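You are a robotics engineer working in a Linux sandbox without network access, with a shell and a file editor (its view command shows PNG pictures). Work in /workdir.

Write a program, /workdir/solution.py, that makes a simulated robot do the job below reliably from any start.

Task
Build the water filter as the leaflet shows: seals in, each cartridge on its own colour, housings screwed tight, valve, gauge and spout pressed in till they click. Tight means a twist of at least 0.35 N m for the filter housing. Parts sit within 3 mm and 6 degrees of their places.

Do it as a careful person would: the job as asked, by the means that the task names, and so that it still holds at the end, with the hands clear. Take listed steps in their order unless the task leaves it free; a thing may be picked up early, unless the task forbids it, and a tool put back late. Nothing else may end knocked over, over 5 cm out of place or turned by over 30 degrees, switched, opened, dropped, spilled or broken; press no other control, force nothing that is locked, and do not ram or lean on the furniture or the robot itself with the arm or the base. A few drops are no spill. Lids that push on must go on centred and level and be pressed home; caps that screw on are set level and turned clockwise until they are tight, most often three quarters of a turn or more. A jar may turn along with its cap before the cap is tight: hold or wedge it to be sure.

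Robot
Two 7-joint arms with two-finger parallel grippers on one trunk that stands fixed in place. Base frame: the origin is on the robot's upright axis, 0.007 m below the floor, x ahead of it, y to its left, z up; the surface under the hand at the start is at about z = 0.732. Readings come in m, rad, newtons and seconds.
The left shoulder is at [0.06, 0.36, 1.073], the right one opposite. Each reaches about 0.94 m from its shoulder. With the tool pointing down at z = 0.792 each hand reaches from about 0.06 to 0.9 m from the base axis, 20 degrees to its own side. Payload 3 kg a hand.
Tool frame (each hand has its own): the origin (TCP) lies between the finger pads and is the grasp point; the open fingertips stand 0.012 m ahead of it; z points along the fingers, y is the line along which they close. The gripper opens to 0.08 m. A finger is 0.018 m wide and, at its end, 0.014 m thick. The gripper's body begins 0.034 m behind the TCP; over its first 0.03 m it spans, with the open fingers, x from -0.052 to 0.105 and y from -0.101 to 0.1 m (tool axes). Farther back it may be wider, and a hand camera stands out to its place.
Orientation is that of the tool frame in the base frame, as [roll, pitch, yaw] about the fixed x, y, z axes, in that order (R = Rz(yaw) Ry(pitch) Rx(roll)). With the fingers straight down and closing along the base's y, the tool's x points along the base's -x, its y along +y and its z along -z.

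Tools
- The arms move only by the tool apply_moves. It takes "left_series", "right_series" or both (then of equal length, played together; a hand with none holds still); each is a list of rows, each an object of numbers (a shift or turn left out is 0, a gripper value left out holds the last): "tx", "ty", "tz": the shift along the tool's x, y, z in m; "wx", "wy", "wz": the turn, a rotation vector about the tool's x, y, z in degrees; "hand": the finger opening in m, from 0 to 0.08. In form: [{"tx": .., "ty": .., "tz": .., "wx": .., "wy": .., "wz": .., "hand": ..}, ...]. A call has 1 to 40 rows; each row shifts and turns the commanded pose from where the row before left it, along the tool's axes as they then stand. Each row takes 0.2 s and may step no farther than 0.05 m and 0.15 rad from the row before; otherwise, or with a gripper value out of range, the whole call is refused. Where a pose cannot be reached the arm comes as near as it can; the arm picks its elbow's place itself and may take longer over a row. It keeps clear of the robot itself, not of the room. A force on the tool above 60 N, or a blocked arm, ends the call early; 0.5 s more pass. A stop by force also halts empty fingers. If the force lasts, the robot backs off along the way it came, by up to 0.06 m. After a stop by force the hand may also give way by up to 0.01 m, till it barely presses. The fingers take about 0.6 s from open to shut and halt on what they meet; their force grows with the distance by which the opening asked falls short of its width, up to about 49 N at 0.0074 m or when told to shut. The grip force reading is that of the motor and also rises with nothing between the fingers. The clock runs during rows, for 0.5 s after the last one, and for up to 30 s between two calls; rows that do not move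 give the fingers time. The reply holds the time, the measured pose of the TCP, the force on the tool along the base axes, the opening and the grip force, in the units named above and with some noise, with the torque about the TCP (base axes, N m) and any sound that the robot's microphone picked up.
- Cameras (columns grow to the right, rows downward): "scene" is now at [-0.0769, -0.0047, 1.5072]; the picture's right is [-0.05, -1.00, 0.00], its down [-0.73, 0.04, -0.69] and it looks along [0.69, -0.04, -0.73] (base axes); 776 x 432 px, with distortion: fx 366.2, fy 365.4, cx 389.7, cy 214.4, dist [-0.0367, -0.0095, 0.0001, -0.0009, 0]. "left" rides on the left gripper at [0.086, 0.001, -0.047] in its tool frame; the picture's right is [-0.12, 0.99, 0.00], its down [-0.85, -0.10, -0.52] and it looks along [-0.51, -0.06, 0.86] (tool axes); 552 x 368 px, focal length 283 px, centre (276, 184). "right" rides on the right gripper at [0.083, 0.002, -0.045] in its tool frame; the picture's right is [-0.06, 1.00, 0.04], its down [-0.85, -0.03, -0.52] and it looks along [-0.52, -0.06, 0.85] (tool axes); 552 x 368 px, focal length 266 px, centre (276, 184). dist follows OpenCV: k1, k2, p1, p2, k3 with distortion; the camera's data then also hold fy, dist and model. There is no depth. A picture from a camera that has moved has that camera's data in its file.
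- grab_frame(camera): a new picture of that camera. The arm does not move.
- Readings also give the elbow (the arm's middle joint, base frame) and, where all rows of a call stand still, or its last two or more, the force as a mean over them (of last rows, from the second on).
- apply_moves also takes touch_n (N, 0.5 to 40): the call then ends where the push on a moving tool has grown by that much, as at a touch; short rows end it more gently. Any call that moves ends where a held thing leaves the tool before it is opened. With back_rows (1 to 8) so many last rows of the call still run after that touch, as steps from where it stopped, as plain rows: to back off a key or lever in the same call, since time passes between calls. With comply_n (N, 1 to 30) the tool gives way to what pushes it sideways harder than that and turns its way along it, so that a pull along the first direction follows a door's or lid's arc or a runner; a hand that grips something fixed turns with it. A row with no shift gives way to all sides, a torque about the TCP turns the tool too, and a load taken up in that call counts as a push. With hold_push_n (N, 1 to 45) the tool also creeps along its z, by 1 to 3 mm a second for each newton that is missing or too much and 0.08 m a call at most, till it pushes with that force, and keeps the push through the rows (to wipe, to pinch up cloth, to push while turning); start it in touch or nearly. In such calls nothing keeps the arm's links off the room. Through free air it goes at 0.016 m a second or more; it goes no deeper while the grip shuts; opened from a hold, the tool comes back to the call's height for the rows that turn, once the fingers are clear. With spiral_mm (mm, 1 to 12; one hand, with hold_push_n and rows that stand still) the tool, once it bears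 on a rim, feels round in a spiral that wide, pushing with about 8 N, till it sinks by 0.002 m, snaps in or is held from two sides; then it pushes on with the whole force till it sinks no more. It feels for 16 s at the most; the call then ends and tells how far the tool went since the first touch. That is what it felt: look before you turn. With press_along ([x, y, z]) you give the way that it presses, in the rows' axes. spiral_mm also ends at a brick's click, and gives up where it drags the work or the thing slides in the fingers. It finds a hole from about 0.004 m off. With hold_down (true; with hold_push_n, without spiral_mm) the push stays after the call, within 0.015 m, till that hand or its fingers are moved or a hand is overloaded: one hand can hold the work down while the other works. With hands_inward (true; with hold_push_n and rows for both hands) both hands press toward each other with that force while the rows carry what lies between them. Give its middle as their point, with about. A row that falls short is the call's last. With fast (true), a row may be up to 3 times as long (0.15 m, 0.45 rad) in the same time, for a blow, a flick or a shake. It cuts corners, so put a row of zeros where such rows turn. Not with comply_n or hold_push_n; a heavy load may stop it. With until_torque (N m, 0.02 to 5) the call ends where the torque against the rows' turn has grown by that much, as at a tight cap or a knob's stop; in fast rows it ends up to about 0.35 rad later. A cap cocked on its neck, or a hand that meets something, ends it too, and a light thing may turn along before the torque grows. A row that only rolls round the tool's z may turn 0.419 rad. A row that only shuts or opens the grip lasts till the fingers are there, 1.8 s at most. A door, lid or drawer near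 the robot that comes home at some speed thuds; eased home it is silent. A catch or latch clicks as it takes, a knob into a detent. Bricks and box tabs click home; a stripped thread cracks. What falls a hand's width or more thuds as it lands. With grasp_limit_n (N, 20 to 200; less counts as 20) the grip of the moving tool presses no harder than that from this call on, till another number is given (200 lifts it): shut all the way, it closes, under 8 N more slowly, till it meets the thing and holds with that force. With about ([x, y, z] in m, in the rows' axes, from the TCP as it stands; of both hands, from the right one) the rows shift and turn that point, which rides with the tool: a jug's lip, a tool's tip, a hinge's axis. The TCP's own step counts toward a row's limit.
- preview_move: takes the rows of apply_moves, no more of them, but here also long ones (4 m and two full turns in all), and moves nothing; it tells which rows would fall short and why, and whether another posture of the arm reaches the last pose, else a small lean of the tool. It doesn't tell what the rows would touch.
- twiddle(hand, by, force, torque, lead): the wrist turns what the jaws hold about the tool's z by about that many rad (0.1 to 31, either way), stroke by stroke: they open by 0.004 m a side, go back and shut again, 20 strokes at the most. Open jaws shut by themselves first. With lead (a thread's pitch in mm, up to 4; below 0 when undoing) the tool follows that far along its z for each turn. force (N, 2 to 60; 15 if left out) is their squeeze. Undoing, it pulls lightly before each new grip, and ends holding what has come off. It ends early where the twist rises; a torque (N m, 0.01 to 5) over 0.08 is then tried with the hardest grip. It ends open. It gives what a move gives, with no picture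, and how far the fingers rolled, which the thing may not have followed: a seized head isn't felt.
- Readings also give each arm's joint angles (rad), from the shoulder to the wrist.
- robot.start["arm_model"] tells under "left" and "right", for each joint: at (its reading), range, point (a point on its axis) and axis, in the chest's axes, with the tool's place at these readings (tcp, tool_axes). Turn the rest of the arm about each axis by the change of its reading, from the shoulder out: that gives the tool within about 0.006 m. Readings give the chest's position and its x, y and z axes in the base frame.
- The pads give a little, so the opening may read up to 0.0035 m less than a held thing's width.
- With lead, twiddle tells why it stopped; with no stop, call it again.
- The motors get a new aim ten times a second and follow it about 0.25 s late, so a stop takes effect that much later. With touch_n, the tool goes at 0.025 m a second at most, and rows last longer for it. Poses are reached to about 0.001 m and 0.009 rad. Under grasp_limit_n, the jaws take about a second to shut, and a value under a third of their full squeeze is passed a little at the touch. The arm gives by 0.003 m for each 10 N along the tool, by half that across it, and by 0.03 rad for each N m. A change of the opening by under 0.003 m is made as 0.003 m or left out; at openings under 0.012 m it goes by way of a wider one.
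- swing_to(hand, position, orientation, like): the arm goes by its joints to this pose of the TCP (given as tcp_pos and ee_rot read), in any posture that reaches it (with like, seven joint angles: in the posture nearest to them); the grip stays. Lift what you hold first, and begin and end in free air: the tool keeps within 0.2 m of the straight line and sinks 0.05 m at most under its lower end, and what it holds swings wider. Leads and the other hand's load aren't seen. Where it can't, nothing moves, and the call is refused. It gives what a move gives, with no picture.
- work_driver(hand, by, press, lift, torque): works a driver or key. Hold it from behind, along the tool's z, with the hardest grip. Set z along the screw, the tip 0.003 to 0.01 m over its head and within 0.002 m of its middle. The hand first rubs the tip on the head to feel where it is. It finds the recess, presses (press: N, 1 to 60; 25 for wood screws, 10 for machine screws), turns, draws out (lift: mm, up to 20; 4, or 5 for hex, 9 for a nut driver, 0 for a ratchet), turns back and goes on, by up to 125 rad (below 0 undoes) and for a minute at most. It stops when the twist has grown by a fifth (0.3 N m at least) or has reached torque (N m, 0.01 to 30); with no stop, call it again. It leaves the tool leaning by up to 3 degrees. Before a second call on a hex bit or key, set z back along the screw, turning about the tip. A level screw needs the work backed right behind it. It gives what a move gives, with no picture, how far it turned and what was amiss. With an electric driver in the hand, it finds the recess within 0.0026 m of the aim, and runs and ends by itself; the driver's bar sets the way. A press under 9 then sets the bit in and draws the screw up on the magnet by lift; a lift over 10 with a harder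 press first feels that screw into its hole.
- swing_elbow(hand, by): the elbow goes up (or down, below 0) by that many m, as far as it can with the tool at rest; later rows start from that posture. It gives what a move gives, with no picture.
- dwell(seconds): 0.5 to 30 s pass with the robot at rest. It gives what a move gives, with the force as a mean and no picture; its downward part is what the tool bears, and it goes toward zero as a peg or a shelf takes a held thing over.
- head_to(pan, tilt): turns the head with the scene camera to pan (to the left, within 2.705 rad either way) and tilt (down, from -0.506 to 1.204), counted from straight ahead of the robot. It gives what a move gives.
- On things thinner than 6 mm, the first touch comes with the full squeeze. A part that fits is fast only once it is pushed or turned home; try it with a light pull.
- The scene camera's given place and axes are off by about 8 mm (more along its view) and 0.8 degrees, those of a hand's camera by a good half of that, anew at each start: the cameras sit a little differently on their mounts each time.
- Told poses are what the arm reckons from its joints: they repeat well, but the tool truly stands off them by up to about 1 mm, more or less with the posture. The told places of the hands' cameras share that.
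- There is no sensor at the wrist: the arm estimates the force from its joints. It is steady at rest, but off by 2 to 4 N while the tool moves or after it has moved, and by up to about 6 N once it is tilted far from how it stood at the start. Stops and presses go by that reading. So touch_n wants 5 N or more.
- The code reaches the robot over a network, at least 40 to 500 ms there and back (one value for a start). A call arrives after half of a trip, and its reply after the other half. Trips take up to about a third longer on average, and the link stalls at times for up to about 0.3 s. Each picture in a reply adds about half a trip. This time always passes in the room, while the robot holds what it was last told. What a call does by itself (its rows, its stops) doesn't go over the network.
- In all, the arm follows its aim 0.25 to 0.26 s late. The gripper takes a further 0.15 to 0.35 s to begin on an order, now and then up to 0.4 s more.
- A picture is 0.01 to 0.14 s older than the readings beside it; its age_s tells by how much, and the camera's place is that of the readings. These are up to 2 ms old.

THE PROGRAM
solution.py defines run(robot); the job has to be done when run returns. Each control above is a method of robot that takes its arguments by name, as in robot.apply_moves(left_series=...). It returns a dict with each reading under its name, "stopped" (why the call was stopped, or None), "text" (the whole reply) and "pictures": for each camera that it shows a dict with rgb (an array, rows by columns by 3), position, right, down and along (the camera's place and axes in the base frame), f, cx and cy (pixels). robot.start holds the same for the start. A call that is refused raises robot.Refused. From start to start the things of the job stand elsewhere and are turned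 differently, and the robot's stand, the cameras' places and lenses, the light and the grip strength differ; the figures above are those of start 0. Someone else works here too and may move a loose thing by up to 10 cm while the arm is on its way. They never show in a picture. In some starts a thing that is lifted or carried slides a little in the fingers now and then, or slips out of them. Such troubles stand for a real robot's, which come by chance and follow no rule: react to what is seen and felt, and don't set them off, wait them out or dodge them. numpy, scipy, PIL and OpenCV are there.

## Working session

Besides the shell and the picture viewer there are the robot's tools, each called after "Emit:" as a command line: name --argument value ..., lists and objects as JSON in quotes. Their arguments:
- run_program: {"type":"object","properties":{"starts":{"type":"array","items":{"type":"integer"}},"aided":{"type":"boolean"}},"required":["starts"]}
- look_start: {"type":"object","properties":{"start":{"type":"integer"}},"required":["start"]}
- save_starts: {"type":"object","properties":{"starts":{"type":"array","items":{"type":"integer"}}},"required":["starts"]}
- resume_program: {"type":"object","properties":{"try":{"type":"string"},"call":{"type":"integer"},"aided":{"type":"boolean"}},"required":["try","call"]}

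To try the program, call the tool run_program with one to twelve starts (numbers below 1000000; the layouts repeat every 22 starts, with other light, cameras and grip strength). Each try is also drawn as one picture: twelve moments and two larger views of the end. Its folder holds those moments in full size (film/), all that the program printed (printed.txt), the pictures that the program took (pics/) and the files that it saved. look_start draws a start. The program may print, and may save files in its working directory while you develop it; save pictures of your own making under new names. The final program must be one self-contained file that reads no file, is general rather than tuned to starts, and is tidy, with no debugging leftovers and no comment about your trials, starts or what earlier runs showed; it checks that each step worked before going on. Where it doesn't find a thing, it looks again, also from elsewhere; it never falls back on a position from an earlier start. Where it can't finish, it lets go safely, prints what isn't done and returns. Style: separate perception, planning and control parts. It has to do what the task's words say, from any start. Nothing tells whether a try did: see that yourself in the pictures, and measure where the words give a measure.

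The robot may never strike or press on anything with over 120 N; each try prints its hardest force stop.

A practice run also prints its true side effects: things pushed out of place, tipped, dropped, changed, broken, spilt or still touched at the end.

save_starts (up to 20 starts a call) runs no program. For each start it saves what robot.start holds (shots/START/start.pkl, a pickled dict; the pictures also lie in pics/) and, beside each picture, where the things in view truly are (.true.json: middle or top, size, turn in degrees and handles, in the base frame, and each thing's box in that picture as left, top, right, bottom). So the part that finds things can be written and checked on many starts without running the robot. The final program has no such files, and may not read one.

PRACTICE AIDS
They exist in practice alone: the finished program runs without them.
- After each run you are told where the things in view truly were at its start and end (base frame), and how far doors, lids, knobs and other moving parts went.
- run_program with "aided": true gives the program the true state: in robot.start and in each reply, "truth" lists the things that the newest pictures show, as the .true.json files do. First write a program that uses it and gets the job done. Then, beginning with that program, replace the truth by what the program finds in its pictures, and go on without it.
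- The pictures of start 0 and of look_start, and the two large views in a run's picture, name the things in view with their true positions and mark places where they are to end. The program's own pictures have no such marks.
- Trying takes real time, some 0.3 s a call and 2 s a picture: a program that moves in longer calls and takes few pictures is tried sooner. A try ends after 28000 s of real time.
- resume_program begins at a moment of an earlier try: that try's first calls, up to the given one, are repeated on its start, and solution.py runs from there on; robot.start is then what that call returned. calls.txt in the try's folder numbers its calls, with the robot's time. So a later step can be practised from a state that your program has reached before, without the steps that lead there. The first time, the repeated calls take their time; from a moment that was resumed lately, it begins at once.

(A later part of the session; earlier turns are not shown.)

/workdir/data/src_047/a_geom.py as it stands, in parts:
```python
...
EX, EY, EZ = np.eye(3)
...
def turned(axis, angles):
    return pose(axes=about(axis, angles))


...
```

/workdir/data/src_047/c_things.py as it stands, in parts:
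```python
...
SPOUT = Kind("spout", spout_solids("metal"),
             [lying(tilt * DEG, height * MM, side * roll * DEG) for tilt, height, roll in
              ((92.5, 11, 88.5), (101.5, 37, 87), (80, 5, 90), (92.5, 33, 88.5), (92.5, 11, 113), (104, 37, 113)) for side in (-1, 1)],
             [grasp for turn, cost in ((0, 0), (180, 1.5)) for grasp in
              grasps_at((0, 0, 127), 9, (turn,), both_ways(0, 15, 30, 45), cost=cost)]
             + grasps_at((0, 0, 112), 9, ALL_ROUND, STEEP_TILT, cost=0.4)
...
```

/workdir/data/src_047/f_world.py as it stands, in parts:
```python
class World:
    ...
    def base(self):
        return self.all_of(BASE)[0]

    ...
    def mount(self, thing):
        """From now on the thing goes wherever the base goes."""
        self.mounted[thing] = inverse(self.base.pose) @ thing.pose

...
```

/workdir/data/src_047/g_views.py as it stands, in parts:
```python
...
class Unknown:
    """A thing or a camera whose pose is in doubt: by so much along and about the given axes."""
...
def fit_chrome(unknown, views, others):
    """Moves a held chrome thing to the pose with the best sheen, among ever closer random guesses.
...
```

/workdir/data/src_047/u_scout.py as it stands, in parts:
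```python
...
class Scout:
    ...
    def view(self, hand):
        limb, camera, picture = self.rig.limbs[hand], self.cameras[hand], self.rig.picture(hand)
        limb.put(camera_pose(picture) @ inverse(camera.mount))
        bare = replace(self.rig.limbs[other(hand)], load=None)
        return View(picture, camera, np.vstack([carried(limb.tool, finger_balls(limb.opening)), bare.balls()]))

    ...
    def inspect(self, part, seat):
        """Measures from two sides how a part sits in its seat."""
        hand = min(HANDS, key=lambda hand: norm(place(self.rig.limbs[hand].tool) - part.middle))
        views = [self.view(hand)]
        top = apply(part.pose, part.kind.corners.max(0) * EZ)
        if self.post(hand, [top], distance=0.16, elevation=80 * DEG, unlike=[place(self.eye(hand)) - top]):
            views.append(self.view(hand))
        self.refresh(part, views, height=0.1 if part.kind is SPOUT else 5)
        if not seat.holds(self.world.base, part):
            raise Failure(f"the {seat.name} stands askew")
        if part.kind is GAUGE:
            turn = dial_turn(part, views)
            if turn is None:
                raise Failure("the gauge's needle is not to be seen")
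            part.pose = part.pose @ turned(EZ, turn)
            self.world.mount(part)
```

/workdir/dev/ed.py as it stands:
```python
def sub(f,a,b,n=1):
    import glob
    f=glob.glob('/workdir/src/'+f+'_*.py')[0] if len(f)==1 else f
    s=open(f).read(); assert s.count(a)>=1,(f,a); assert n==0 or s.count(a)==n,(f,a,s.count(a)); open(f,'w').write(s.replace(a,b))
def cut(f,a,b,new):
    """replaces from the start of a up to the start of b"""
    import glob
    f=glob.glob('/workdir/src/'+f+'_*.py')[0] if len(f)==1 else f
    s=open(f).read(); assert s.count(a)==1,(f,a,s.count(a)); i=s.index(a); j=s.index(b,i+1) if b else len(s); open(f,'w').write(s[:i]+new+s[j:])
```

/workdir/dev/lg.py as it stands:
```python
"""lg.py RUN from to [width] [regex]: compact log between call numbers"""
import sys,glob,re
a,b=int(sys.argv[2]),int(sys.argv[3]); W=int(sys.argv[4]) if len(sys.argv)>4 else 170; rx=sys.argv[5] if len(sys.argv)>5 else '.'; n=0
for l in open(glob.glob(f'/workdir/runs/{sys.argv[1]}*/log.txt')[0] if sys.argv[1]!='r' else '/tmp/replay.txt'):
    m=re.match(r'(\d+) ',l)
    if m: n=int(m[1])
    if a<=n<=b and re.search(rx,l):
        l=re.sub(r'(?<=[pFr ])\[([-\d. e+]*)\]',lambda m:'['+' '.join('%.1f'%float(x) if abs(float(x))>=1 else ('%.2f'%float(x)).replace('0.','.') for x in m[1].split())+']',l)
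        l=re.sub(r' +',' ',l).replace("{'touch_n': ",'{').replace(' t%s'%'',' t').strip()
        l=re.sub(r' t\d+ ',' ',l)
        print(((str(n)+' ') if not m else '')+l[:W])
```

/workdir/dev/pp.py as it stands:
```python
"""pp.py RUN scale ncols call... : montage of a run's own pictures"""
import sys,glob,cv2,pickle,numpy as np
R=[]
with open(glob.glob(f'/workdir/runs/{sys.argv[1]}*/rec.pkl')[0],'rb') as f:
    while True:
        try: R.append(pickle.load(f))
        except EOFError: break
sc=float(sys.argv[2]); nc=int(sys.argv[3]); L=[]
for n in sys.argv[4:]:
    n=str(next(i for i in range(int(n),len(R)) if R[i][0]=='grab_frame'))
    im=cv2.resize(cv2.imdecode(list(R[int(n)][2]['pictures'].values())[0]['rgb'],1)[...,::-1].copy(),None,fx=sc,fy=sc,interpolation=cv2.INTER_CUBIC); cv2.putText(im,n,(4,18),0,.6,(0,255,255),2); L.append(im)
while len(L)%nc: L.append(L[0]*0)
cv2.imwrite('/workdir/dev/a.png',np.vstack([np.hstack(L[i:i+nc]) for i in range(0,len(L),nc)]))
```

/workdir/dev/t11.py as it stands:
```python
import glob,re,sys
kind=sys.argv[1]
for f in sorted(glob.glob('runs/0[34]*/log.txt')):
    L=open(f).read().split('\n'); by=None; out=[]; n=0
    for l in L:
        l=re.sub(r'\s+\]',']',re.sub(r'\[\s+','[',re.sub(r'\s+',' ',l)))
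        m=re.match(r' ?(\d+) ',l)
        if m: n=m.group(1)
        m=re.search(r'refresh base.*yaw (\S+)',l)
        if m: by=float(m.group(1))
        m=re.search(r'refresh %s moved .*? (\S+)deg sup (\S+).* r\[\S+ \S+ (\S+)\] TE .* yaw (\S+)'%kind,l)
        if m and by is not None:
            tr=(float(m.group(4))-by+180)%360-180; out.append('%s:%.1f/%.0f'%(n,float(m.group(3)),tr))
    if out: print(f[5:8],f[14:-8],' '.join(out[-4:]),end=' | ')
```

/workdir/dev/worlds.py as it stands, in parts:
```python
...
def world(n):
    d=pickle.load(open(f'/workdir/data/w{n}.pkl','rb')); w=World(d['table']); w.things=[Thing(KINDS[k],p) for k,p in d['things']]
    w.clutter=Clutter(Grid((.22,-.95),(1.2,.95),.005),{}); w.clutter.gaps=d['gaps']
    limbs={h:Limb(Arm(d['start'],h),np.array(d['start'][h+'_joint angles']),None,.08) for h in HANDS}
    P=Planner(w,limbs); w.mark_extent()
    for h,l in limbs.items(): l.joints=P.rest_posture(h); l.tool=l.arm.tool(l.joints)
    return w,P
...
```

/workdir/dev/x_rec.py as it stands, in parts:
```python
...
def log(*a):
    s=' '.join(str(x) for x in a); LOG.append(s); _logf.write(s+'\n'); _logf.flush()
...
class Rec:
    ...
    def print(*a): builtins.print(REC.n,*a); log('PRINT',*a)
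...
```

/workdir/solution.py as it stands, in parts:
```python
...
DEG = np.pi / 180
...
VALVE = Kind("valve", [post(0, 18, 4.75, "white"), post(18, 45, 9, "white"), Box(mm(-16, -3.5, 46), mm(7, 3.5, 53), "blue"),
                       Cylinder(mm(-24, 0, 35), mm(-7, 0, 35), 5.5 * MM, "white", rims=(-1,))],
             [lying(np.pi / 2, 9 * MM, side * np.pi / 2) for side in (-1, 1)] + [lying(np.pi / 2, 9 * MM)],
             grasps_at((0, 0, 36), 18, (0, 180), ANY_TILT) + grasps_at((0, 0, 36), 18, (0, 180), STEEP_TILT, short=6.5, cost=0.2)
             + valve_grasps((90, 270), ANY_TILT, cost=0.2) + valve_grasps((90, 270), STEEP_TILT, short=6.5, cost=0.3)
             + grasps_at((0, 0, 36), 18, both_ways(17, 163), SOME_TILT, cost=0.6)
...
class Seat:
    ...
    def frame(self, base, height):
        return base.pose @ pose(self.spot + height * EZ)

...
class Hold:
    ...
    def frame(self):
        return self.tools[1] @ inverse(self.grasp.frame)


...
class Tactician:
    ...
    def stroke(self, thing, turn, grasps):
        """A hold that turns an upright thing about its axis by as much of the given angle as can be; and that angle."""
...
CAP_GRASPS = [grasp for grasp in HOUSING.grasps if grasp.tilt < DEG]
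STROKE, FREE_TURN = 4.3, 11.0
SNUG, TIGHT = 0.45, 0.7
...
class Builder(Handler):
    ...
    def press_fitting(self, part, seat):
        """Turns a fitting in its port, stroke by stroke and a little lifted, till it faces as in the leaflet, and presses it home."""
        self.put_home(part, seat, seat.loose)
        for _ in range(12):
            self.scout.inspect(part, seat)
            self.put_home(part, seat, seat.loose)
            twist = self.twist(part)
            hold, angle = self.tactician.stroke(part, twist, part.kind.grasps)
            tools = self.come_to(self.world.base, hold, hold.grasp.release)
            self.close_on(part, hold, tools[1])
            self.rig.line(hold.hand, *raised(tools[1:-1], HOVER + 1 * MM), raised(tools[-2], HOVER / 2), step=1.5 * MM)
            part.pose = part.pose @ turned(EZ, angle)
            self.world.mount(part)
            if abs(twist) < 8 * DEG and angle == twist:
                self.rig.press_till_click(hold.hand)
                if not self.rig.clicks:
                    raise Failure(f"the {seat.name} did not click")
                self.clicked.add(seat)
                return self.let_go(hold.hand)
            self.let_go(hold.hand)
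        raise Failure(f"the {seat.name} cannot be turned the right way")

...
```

View /workdir/dev/a.png

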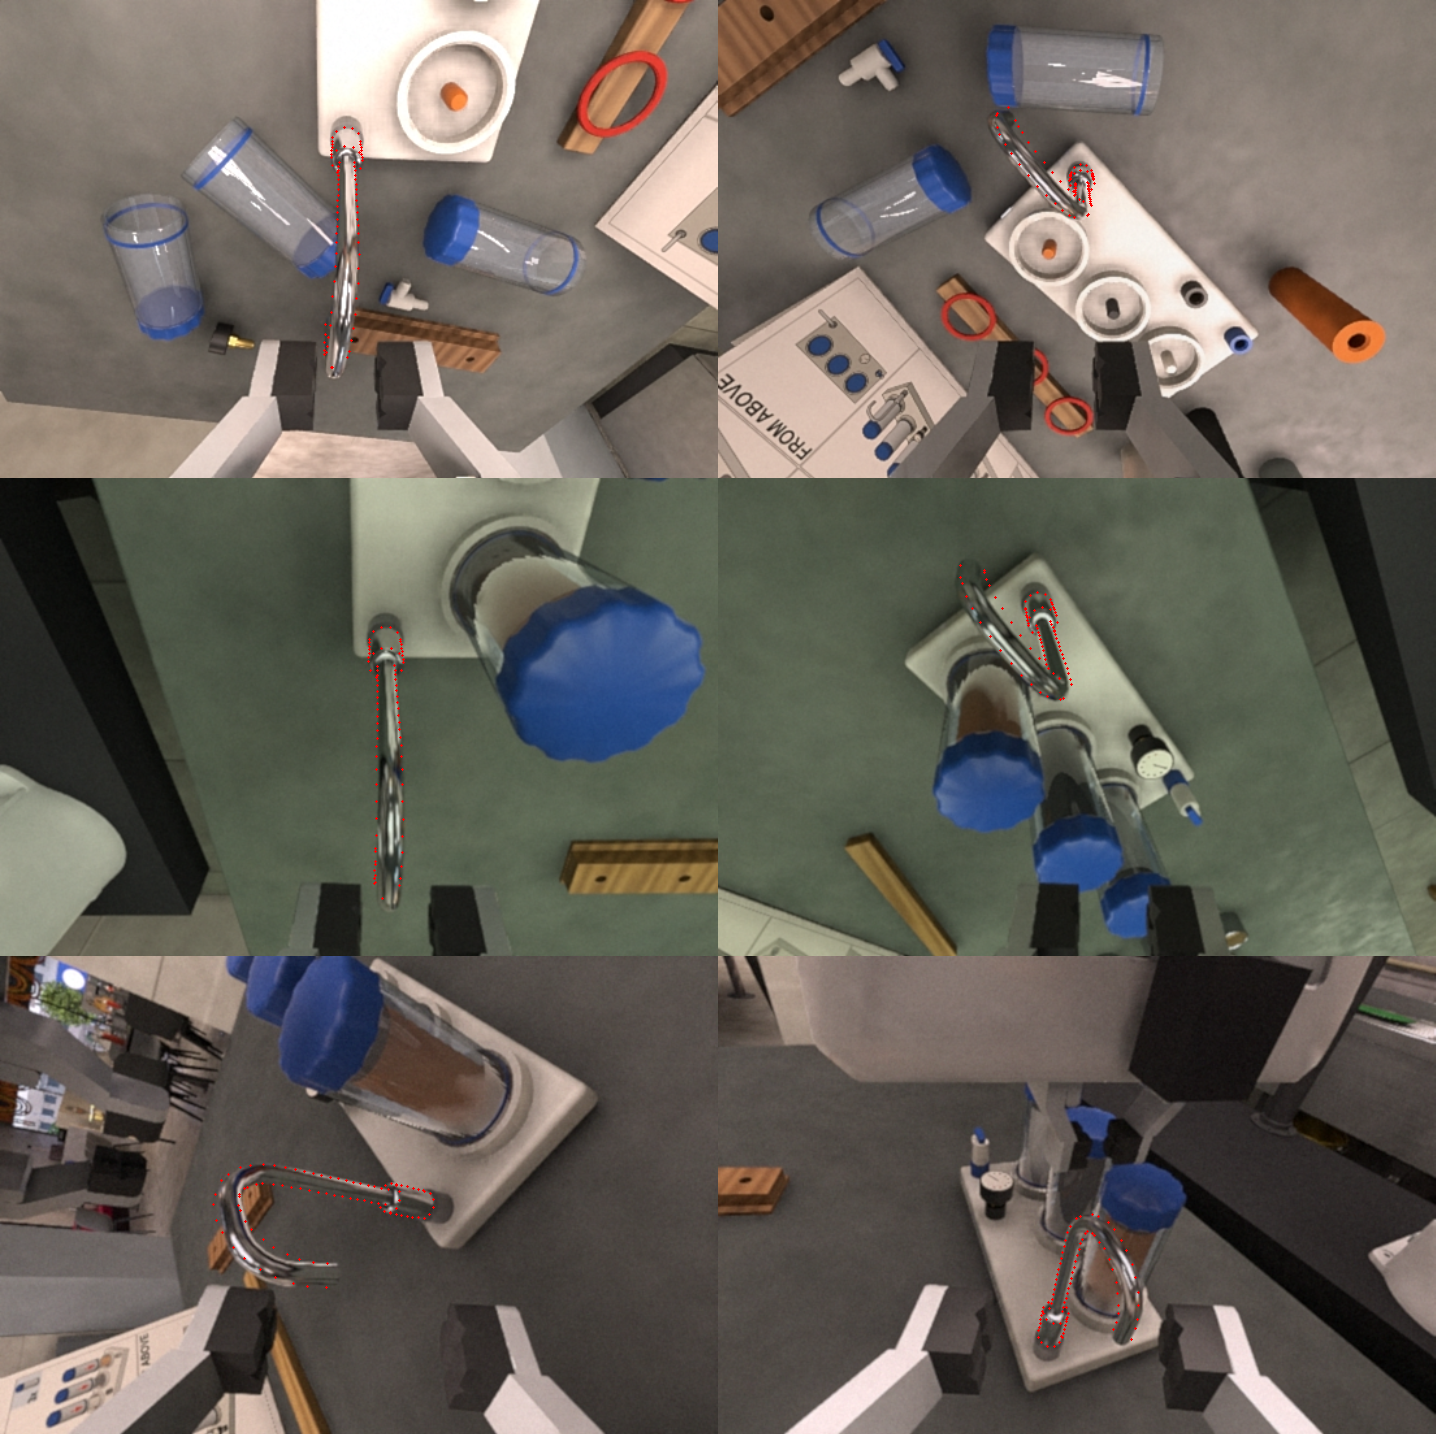

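```bash
cd /workdir && python - <<'E'
exec(open('dev/ed.py').read())
sub('u','''        views = [self.view(hand)]
        top = apply''','''        views, placed = [self.view(hand)], self.world.mounted[part]
        top = apply''')
sub('u','''            part.pose = part.pose @ turned(EZ, turn)
            self.world.mount(part)''','''            part.pose = part.pose @ turned(EZ, turn)
        elif part.kind is SPOUT:
            part.pose = self.world.base.pose @ placed
            fit_chrome(Unknown(part, (0.6, 0.6, 0.1), (0.3, 0.3, 3), part.pose), views, self.world.things)
        self.world.mount(part)''')
E
python dev/t11.py valve | tr '|' '\n' | awk '{print $1,$2,$NF}' | tail -50 | tr '\n' '|'; echo;  python dev/t11.py gauge | tr '|' '\n' | awk '{print $1,$2,$NF}' | tail -45 | tr '\n' '|'; python dev/lg.py 047_start137 214 275 170 | grep -v " pic \| swing \|found" | cut -c1-170; python dev/pp.py 047_start137 0.9 3 150 151 157 218 220 222
```

```text
030 18 136:0.3/1|032 24 523:0.5/0|033 22 562:-0.8/0|033 23 669:-162.9/-155|033 25 534:0.1/-1|034 7 990:-0.5/-1|037 5 757:-0.4/0|038 10 559:-0.8/0|038 31 646:0.3/-1|038 6 590:0.5/1|038 8 701:0.7/0|039 11 706:0.0/0|039 12 559:-1.6/-1|039 14 646:-0.3/-1|039 20 576:-0.9/-2|042 72 538:-2.3/-2|042 78 577:-0.5/-1|042 81 710:-1.0/-2|042 82 581:0.8/0|042 83 877:-0.9/34|042 87 497:-0.2/0|043 105 596:-0.6/-1|043 106 533:0.2/-1|043 107 644:0.2/0|043 108 623:1.7/1|043 89 534:0.0/0|043 92 623:-0.7/-1|043 97 620:1.0/0|044 101 721:5.2/5|044 104 931:0.1/1|044 123 780:0.1/-1|044 88 556:-1.4/-1|044 90 724:-3.3/-2|044 91 671:0.5/0|044 95 600:-0.3/0|044 96 644:-0.6/0|046 110 362:-0.6/-1|046 113 319:-0.9/-1|046 120 284:-0.1/0|046 90 456:-148.3/-148|047 137 725:-1.1/-1|047 138 632:0.0/0|047 142 567:0.4/-1|047 143 539:0.7/1|047 144 556:0.3/0|047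 146 579:0.5/1|047 147 527:-0.7/0|047 153 514:-1.8/-1|   |
033 22 639:0.1/0|033 25 609:-0.1/1|034 7 1071:0.0/1|037 5 872:0.1/0|038 10 620:-0.1/0|038 31 712:-0.1/0|038 6 660:-0.0/0|038 8 858:-0.1/-1|039 11 777:0.1/0|039 12 643:0.0/0|039 14 747:0.0/-1|039 20 686:0.0/0|040 12 189:-0.1/0|040 17 200:0.2/-1|040 4 274:0.0/-1|042 72 615:-0.3/-1|042 78 662:-0.0/0|042 81 772:-0.1/0|042 82 700:0.0/0|042 87 567:0.1/1|043 105 680:0.1/1|043 106 597:0.0/1|043 107 737:0.2/-1|043 108 712:-0.1/1|043 89 631:-0.1/1|043 92 696:-0.0/0|043 97 712:-0.0/1|044 101 831:0.0/0|044 123 930:0.0/-1|044 88 639:0.0/0|044 90 818:0.1/1|044 91 745:0.1/0|044 96 797:-0.0/0|046 110 618:0.0/1|046 113 524:-0.4/0|046 120 491:-0.3/0|047 137 787:0.0/0|047 138 705:-0.0/1|047 142 641:0.3/0|047 143 636:0.0/2|047 144 635:0.0/0|047 146 671:-0.0/0|047 147 588:-0.1/1|047 153 568:-0.3/1|   |214 r rows3 p[479.4 25.8 854.5] F[.40 -1.9 -.50] T[ 0.21 0.06 -0.06] w22.6
214 PRINT seal at the orange spigot: the seal does not go down
244 in_seat 0.58 [86.2 21.6 26.9] r[-1.2 2.3 -.07] TE [.88 -1.4 .36] yaw -36.0 tilt 0
244 ===== seal at the orange spigot
244 stroke 1.57 of 1.57 right tilt 0 w15 cost 0.2
245 r grip 22 p[580.0 -149.3 1061.9] F[.10 -2.9 .40] T[0.28 0.08 0.05] w22.6
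247 refresh base moved [.46 -.62 .00] 0.0deg sup 0.64 like 0.75 TE [-.79 -.04 -.05] yaw -170.0 tilt 0
248 r rows2 p[478.5 26.5 793.9] F[-1.2 -1.1 -1.4] T[ 0.24 -0.07 -0.06] w22.6
249 r rows11 {25} p[479.5 26.4 775.8] F[-5.1 -7.2 19.8] T[0.23 0.25 0.16] w22.3
250 r rows13 p[478.8 27.2 794.7] F[1.0 -1.2 .00] T[ 0.25 0.16 -0.11] w22.6
251 r rows11 {25} p[479.2 26.3 775.7] F[-6.8 -6.3 19.3] T[0.05 0.16 0.08] w22.3
252 r rows3 p[479.0 26.4 853.7] F[.10 .00 -2.7] T[ 0. 0.07 -0.11] w22.6
255 refresh base moved [.00 -.23 .00] 0.0deg sup 0.68 like 0.65 TE [-.79 .19 -.05] yaw -170.0 tilt 0
255 refresh seal moved [.41 .24 -1.9] 0.4deg sup 0.78 like 0.87 [85.5 21.7 26.1] r[-.07 .44 -.09] TE [-.31 -.70 1.1] yaw -36.0 tilt 0
255 ===== black cartridge
255 pick ['left tilt 0 w39 cost 0.3', None]
256 l grip 63 p[300.3 500.1 1171.7] F[-.60 .30 -2.1] T[-0.04 0. -0.1 ] w62.4
258 refresh black cartridge moved [.01 -.04 .00] 0.0deg sup 0.69 like 0.97 TE [-.20 -.36 -.80] yaw 123.0 tilt 0
259 l rows5 {8.0} p[590.3 218.7 817.2] F[-.50 .90 .40] T[-0.05 0.08 -0.07] w62.4
260 l grip 0 p[590.3 218.7 817.3] F[-.50 .90 .40] T[-0.06 0.08 -0.08] w39.8
261 l rows5 p[590.3 218.5 887.9] F[-.70 .00 -1.9] T[-0.23 0.14 -0.24] w39.8
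267 refresh base moved [-1.2 .63 .00] 0.1deg sup 0.59 like 0.72 TE [.38 -.44 -.05] yaw -170.0 tilt 0
267 load slid [-.42 .38 -.14] r[.16 -.06 .01] in base [-.45 23.2 135.2] r[-.13 -.14 30.2] sup [.56 .58 .61 .68] d [.26 .15] TE [-.36 -.72 .02] yaw 98.0 tilt 0 | base 2 -0
268 l rows3 {12.0} p[562.9 42.8 872.8] F[-.10 -1.3 1.2] T[ 0. 0.19 -0.21] w39.8
270 refresh base moved [.18 -.40 .00] 0.1deg sup 0.63 like 0.61 TE [.03 -.15 -.05] yaw -170.0 tilt 0
270 load slid [-.15 -.17 -.04] r[-.17 .16 -.00] in base [.18 21.3 55.0] r[-.01 .05 30.1] sup [.67 .50 .62 .70] d [.28 .15] TE [-.45 -.14 .16] yaw 98.0 tilt 0 | base 1 -0.
271 l rows24 {8.0} p[563.4 41.7 845.2] F[-2.3 -.50 .80] T[-0.19 -0.16 -0.13] w39.8 ["stopped in row 22 (left hand): F changed by as much as was asked; the commanded pose 
272 l rows6 {8.0} p[562.8 42.5 845.4] F[-1.6 2.3 .00] T[-0.17 -0.2 -0.08] w39.8 ["stopped in row 5 (left hand): F changed by as much as was asked; the commanded pose now 
273 l grip 47 p[562.8 42.5 845.3] F[-1.8 2.2 -.20] T[-0.19 -0.18 -0.08] w46.8
274 l rows2 p[562.6 43.0 904.9] F[-1.5 -.60 -2.0] T[-0.02 0.06 -0.08] w46.8
```

View /workdir/dev/a.png

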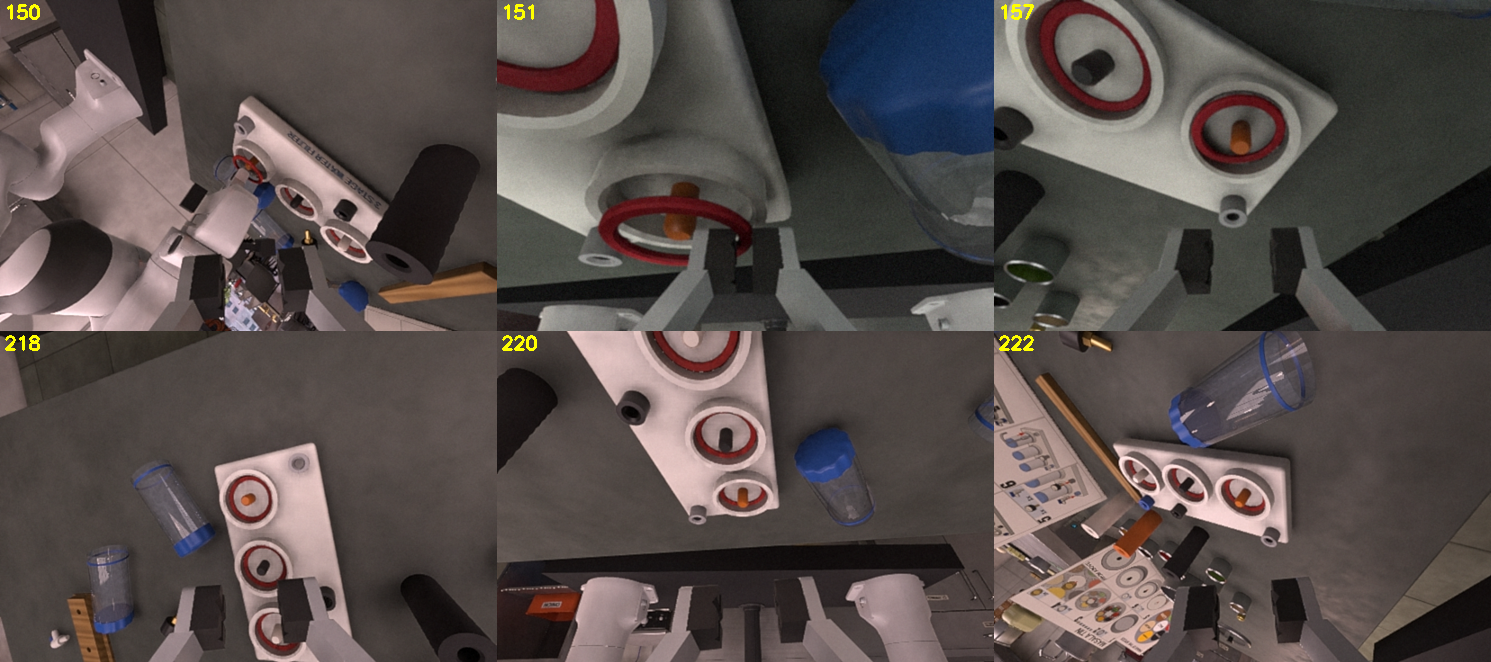

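```bash
cd /workdir && python dev/lg.py 044_start101 672 722 170 | grep -v " pic \| swing \|found" | cut -c1-170; grep -n "def press_till_click" -A22 src/t_rig.py; grep -n "def line" -A26 src/t_rig.py
```

```text
672 refresh base moved [.12 -.08 .00] 0.0deg sup 0.75 like 0.65 TE [.74 -.58 .35] yaw -66.0 tilt 0
672 load slid [-1.2 .07 .67] r[-.30 -.57 .25] in base [-115.1 -44.2 47.9] r[.74 .75 119.6] sup [.48 .68 .73 .76] d [.29 .14] TE [-.53 -.08 1.2] yaw 54.0 tilt 1 | base 3 -
673 r rows10 {8.0} p[596.9 132.0 803.5] F[1.9 -2.9 1.1] T[-0.07 0.32 0.26] w31.7
674 r grip 41 p[596.1 132.6 803.5] F[1.9 -.50 -.50] T[-0.15 0.21 0.01] w41.6
675 r rows2 p[551.5 166.1 825.3] F[2.7 -2.2 -1.3] T[-0.14 -0.07 -0.01] w41.6
679 refresh base moved [-.40 .46 .00] 0.0deg sup 0.79 like 0.74 TE [1.1 -1.0 .35] yaw -67.0 tilt 0
679 refresh valve moved [.13 .23 -1.9] 1.9deg sup 0.66 like 0.79 [-114.2 -43.8 28.0] r[-.87 .36 117.9] TE [.38 -.59 .95] yaw 52.0 tilt 0
679 stroke -1.54 of -2.06 left tilt 30 w18 cost 3.5
680 l grip 26 p[725.8 259.9 854.8] F[.80 -.40 1.0] T[ 0.02 0.1 -0.03] w25.9
685 refresh base moved [1.5 .46 .00] 0.0deg sup 0.82 like 0.80 TE [-.39 -1.5 .35] yaw -67.0 tilt 0
686 l rows5 {8.0} p[608.7 134.8 799.6] F[.90 .40 -.30] T[-0.22 -0.08 0.02] w25.9
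687 l grip 0 p[608.7 134.8 799.6] F[.70 .40 -.30] T[-0.22 -0.08 0.01] w17.9
688 l rows17 p[609.0 135.3 800.8] F[1.9 -.30 -.20] T[-0.09 0.29 0.03] w17.9
689 l grip 26 p[609.1 135.2 800.9] F[1.8 -.10 -.10] T[-0.11 0.27 0.03] w25.9
690 l rows2 p[591.9 159.6 852.3] F[1.7 -.20 -.10] T[-0.05 0.18 -0.13] w25.9
694 refresh base moved [-.77 .20 .00] 0.4deg sup 0.77 like 0.67 TE [.37 -.69 .35] yaw -67.0 tilt 0
694 refresh valve moved [.43 .45 -1.2] 1.0deg sup 0.70 like 0.66 [-114.7 -43.9 28.7] r[-.31 .81 29.3] TE [-.47 -.20 .28] yaw -37.0 tilt 0
694 stroke -0.51 of -0.51 left tilt 30 w18 cost 1.6
695 l grip 26 p[586.9 143.3 892.6] F[1.2 .40 .70] T[-0.2 0.24 -0.14] w25.9
698 refresh base moved [.74 -.02 .00] 0.1deg sup 0.79 like 0.69 TE [-.36 -.67 .35] yaw -67.0 tilt 0
699 l rows5 {8.0} p[608.4 135.7 799.7] F[2.0 .20 .20] T[-0.23 0.14 -0.03] w25.9
700 l grip 0 p[608.3 135.7 799.9] F[1.7 .10 .40] T[-0.24 0.11 -0.02] w17.9
701 l rows9 p[608.1 135.1 800.7] F[1.4 .10 -1.2] T[-0.25 0.06 0.07] w17.9
702 l grip 26 p[608.1 135.1 800.7] F[1.5 -.20 -.90] T[-0.22 0.07 0.07] w25.9
703 l rows2 p[588.5 157.2 852.5] F[1.7 -.20 -.80] T[-0.14 0.05 -0.15] w25.9
706 refresh base moved [-.58 -.43 .00] 0.0deg sup 0.80 like 0.67 TE [.22 -1.2 .35] yaw -67.0 tilt 0
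706 refresh valve moved [-.30 -.98 -1.1] 1.8deg sup 0.70 like 0.71 [-114.4 -43.8 28.9] r[-.22 .12 1.8] TE [-.27 -.85 .17] yaw -66.0 tilt 0
706 stroke -0.03 of -0.03 left tilt 30 w18 cost 1.0
707 l grip 26 p[580.7 150.8 890.0] F[.80 -.10 -.80] T[-0.18 0.01 -0.17] w25.9
709 refresh base moved [.55 -.12 .00] 0.1deg sup 0.79 like 0.58 TE [-.33 -1.1 .35] yaw -67.0 tilt 0
710 l rows5 {8.0} p[607.6 134.6 799.6] F[1.8 -.20 -.30] T[0.03 0.22 0.08] w25.9
711 l grip 0 p[607.8 134.7 800.0] F[2.4 .20 .20] T[-0.02 0.18 -0.01] w17.6
712 l rows6 p[608.1 134.7 801.5] F[1.8 -.20 .10] T[ 0.02 0.16 -0.05] w17.6
713 l rows1 p[608.3 134.4 799.8] F[1.8 -1.0 4.7] T[ 0.1 0.18 -0.02] w17.6
714 l rows1 p[608.6 134.4 799.6] F[.00 -.20 10.7] T[ 0.14 0.24 -0.03] w17.6
715 l rows1 p[608.0 135.1 798.8] F[3.0 -1.8 12.1] T[0.06 0.29 0.02] w17.6 ['heard: snap']
716 l rows1 p[608.1 135.0 798.8] F[1.6 -.50 -.20] T[0.06 0.08 0.01] w17.6
717 l grip 26 p[608.1 135.0 798.8] F[1.5 -.80 -.50] T[0.06 0.12 0.02] w25.6
718 l rows2 p[588.1 156.9 850.4] F[1.6 -.10 -.70] T[-0.13 0.14 -0.13] w25.6
721 refresh base moved [-.84 -.18 .00] 0.0deg sup 0.79 like 0.69 TE [.50 -.95 .35] yaw -67.0 tilt 0
721 refresh valve moved [-1.0 -.79 -.30] 5.2deg sup 0.68 like 0.72 [-114.5 -43.7 27.7] r[.03 -.05 5.2] TE [.57 -.41 .39] yaw -62.0 tilt 0
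721 ===== gauge
128:    def press_till_click(self, hand):
129-        """Presses a gripped part straight down, harder step by step and yielding sideways, till it clicks or will not."""
130-        limb, start, idle, clicks = self.limbs[hand], self.aims[hand], self.force(hand), self.clicks
131-        origin, slant = place(limb.tool), -EZ
132-        for depth in np.arange(4, 40, 2.5) * MM:
133-            if self.line(hand, shifted(start, depth * slant)) or self.clicks > clicks or norm(self.force(hand)) > 50:
134-                break
135-            slant = slant + (GIVE * (self.force(hand) - idle) + origin - place(limb.tool)) * (1, 1, 0) / depth
136-        self.line(hand, raised(start, limb.tool[2, 3] - origin[2]))
137-
138-    def roll(self, hand, angle, step=ROW_ROLL, **options):
139-        """Rolls the tool about its own axis; tells how far it got and why it was stopped, if it was."""
140-        limb, count = self.limbs[hand], int(abs(angle) / step) + 1
141-        tool, wrist = limb.tool, limb.joints[6]
142-        stopped = self.play(hand, [row(turn=angle / count * EZ)] * count, **options)
143-        about_right = np.sign(angle) * abs(limb.joints[6] - wrist)
144-        rolled = about_right + wrap(angle_about(tool[:3, 2], tool[:3, 0], limb.tool[:3, 0]) - about_right)
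145-        self.aims[hand] = limb.tool if stopped else self.aims[hand] @ turned(EZ, angle)
146-        return rolled, stopped
147-
148-    def grip(self, hand, opening, **options):
149-        self.play(hand, [{"hand": float(np.clip(opening, 0, MAX_OPENING))}], **options)
150-        return self.limbs[hand].opening
93:    def line(self, hand, *goals, step=ROW_SHIFT, **options):
94-        """Moves the tool straight from pose to pose and tells why it was stopped, if it was."""
95-        rows = [piece for start, end in zip((self.aims[hand], *goals), goals) for piece in rows_between(start, end, step)]
96-        stopped = self.play(hand, rows, **options)
97-        self.aims[hand] = self.limbs[hand].tool if stopped else goals[-1]
98-        return stopped
99-
100-    def feel(self, hand, goal, force=FEEL, step=ROW_SHIFT):
101-        """Moves the tool straight to a pose or till it touches something. A touch counts once it comes twice at one place."""
102-        for _ in range(5):
103-            before = self.limbs[hand].tool
104-            if not self.line(hand, goal, step=step, touch_n=force):
105-                return False
106-            if gap(before, self.limbs[hand].tool)[0] < 1.5 * MM:
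107-                break
108-        return True
109-
110-    def aim_for(self, hand, goal):
111-        """The aim that brings the tool to a nearby pose, given the little by which it now misses its aim."""
112-        return goal @ inverse(self.limbs[hand].tool) @ self.aims[hand]
113-
114-    def feel_for_hole(self, hand, width):
115-        limb = self.limbs[hand]
116-        self.play(hand, [{}] * 3, hold_push_n=8, spiral_mm=width / MM, press_along=plain(-limb.tool[2, :3]))
117-        self.aims[hand] = limb.tool
118-
119-    def bear_down(self, hand, force):
```

```bash
cd /workdir && cat > dev/t15.py <<'E'
import glob,re,sys
from collections import defaultdict
D=defaultdict(list)
for f in sorted(glob.glob('runs/0[345]*/log.txt')):
    st=None; snap=False
    for l in open(f):
        l=re.sub(r'\s+\]',']',re.sub(r'\[\s+','[',re.sub(r'\s+',' ',l)))
        m=re.search(r'stroke (\S+) of \S+ (\w+) tilt (\d+) w(\d+)',l)
        if m: st=m; snap=False
        if 'snap' in l or 'click' in l: snap=True
        m=re.search(r'refresh valve moved .*? (\S+)deg sup (\S+).* r\[\S+ \S+ (\S+)\] TE',l)
        if m and snap and st and abs(float(st.group(1)))<.15: D[(st.group(4),st.group(3))].append(float(m.group(3))); st=None
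for k in sorted(D): print(k,D[k])
E
python dev/t15.py
```

```text
('18', '30') [5.25, 0.05]
('18', '42') [-0.73]
('18', '54') [0.52, 0.52, 0.7, -1.56, -2.27, -0.51, -0.62, -3.29, -0.31, -0.61, -0.87, 0.04, 0.27, 0.52]
('33', '20') [0.28, -0.3, 0.25, 0.44]
('33', '30') [-0.78, 0.05, -0.4, -0.81, 0.27, -0.91, -1.03, 0.76, -0.18, 0.0, 1.04, 0.14, -1.44, -1.06, -0.67, -1.83]
('33', '42') [1.73]
('33', '54') [-0.53, 0.03, 0.49, -0.56, -0.08, 0.65]
('34', '20') [0.24]
```

```bash
cd /workdir && python - <<'E'
exec(open('dev/ed.py').read())
sub('v','''STROKE, FREE_TURN =''','''# With a pad flat on the end of its outlet, the valve cannot roll between the fingers.
SQUARE_GRASPS = [replace(grasp, cost=grasp.cost + 2 * (abs(grasp.frame[0, 1]) < 0.99)) for grasp in VALVE.grasps]
STROKE, FREE_TURN =''')
sub('v','''            hold, angle = self.tactician.stroke(part, twist, part.kind.grasps)
''','''            aligned = abs(twist) < 8 * DEG
            hold, angle = self.tactician.stroke(part, twist, SQUARE_GRASPS if aligned and part.kind is VALVE else part.kind.grasps)
''')
sub('v','''            if abs(twist) < 8 * DEG and angle == twist:''','''            if aligned and angle == twist:''')
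E
sed -n 1,92p src/t_rig.py; python dev/build.py dev/x_rec.py && python -c "import runpy; runpy.run_path('solution.py')" && python dev/lint.py | tail -1; cp -r src data/src_048
```

```text
# ======================================================================================
# Control
# ======================================================================================

ROW_SHIFT, ROW_TURN, ROW_ROLL, CALL_ROWS = 0.045, 0.14, 0.41, 40
GIVE = 0.15 * MM
FEEL, BUMP = 8.0, 12.0
EMPTY = 1.5 * MM


class Refusal(Failure):
    """The robot would not do what it was told."""


def plain(values):
    return [float(value) for value in values]


def row(shift=(0, 0, 0), turn=(0, 0, 0)):
    return dict(zip(("tx", "ty", "tz", "wx", "wy", "wz"), plain([*shift, *np.degrees(turn)])))


def rows_between(start, end, step=ROW_SHIFT):
    distance, angle = gap(start, end)
    poses = blend(start, end, np.linspace(0, 1, int(max(distance / step, angle / ROW_TURN)) + 2))
    return [row(place(move), rotvec(move[:3, :3])) for move in inverse(poses[:-1]) @ poses[1:]]


class Rig:
    """The robot's controls in terms of poses; keeps the limbs up to date with every reply."""

    def __init__(self, robot):
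        self.robot, self.clicks = robot, 0
        self.limbs = {hand: Limb(Arm(robot.start, hand), None, None, 0.0) for hand in HANDS}
        self.note(robot.start)
        self.aims = {hand: limb.tool for hand, limb in self.limbs.items()}

    def note(self, reply):
        self.reply = reply
        self.clicks += any("heard" in line and ("snap" in line or "click" in line) for line in reply["text"].lower().splitlines())
        for hand, limb in self.limbs.items():
            limb.joints, limb.opening = np.array(reply[f"{hand}_joint angles"]), reply[f"{hand}_width"]
            limb.put(pose(reply[f"{hand}_tcp_pos"], Rotation.from_euler("xyz", reply[f"{hand}_ee_rot"]).as_matrix()))

    def force(self, hand):
        return np.array(self.reply[f"{hand}_contact_force"])

    def call(self, name, **arguments):
        try:
            self.note(getattr(self.robot, name)(**arguments))
        except self.robot.Refused as refusal:
            raise Refusal(f"{name} was refused: {refusal}") from None
        for hand, limb in self.limbs.items():
            if limb.load and (limb.opening < EMPTY or "left the tool" in str(self.reply["stopped"])):
                lost, limb.load, limb.opening, self.aims[hand] = limb.load, None, 0.0, limb.tool
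                raise Failure(f"the {lost.kind.name} slipped out of the fingers")
        return self.reply["stopped"]

    def swing(self, hand, joints, tool=None, splits=4):
        """Goes to a posture by the joints, in pieces short enough for the hand and its load to keep to the planned way."""
        limb = self.limbs[hand]
        tool = limb.arm.tool(joints) if tool is None else tool
        way = place(limb.arm.tool(limb.joints + np.linspace(0, 1, 9)[:, None] * (joints - limb.joints)))
        bulge = norm(np.cross(way - way[0], unit(way[-1] - way[0]))).max()
        dip, most = min(way[0, 2], way[-1, 2]) - way[:, 2].min(), 0.95 if limb.load else np.inf
        if bulge < 0.12 and dip < 0.03 and np.abs(joints - limb.joints).max() < most and self.try_swing(hand, joints, tool):
            self.aims[hand] = limb.tool if self.reply["stopped"] else tool
        elif not splits:
            self.line(hand, tool)
        else:
            self.swing(hand, (limb.joints + joints) / 2, None, splits - 1)
            self.swing(hand, joints, tool, splits - 1)
        if self.reply["stopped"]:
            raise Failure(f"the {hand} arm was stopped on its way: {self.reply['stopped']}")

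    def try_swing(self, hand, joints, tool):
        try:
            self.call("swing_to", hand=hand, position=plain(place(tool)), like=plain(joints),
                      orientation=plain(Rotation.from_matrix(tool[:3, :3]).as_euler("xyz")))
        except Refusal:
            return False
        return True

    def play(self, hand, rows, **options):
        """Runs rows and tells why they were stopped, if they were."""
        for start in range(0, len(rows), CALL_ROWS):
            if self.call("apply_moves", **{f"{hand}_series": rows[start:start + CALL_ROWS]}, **options):
                break
        return self.reply["stopped"]

2915 lines
[]
```

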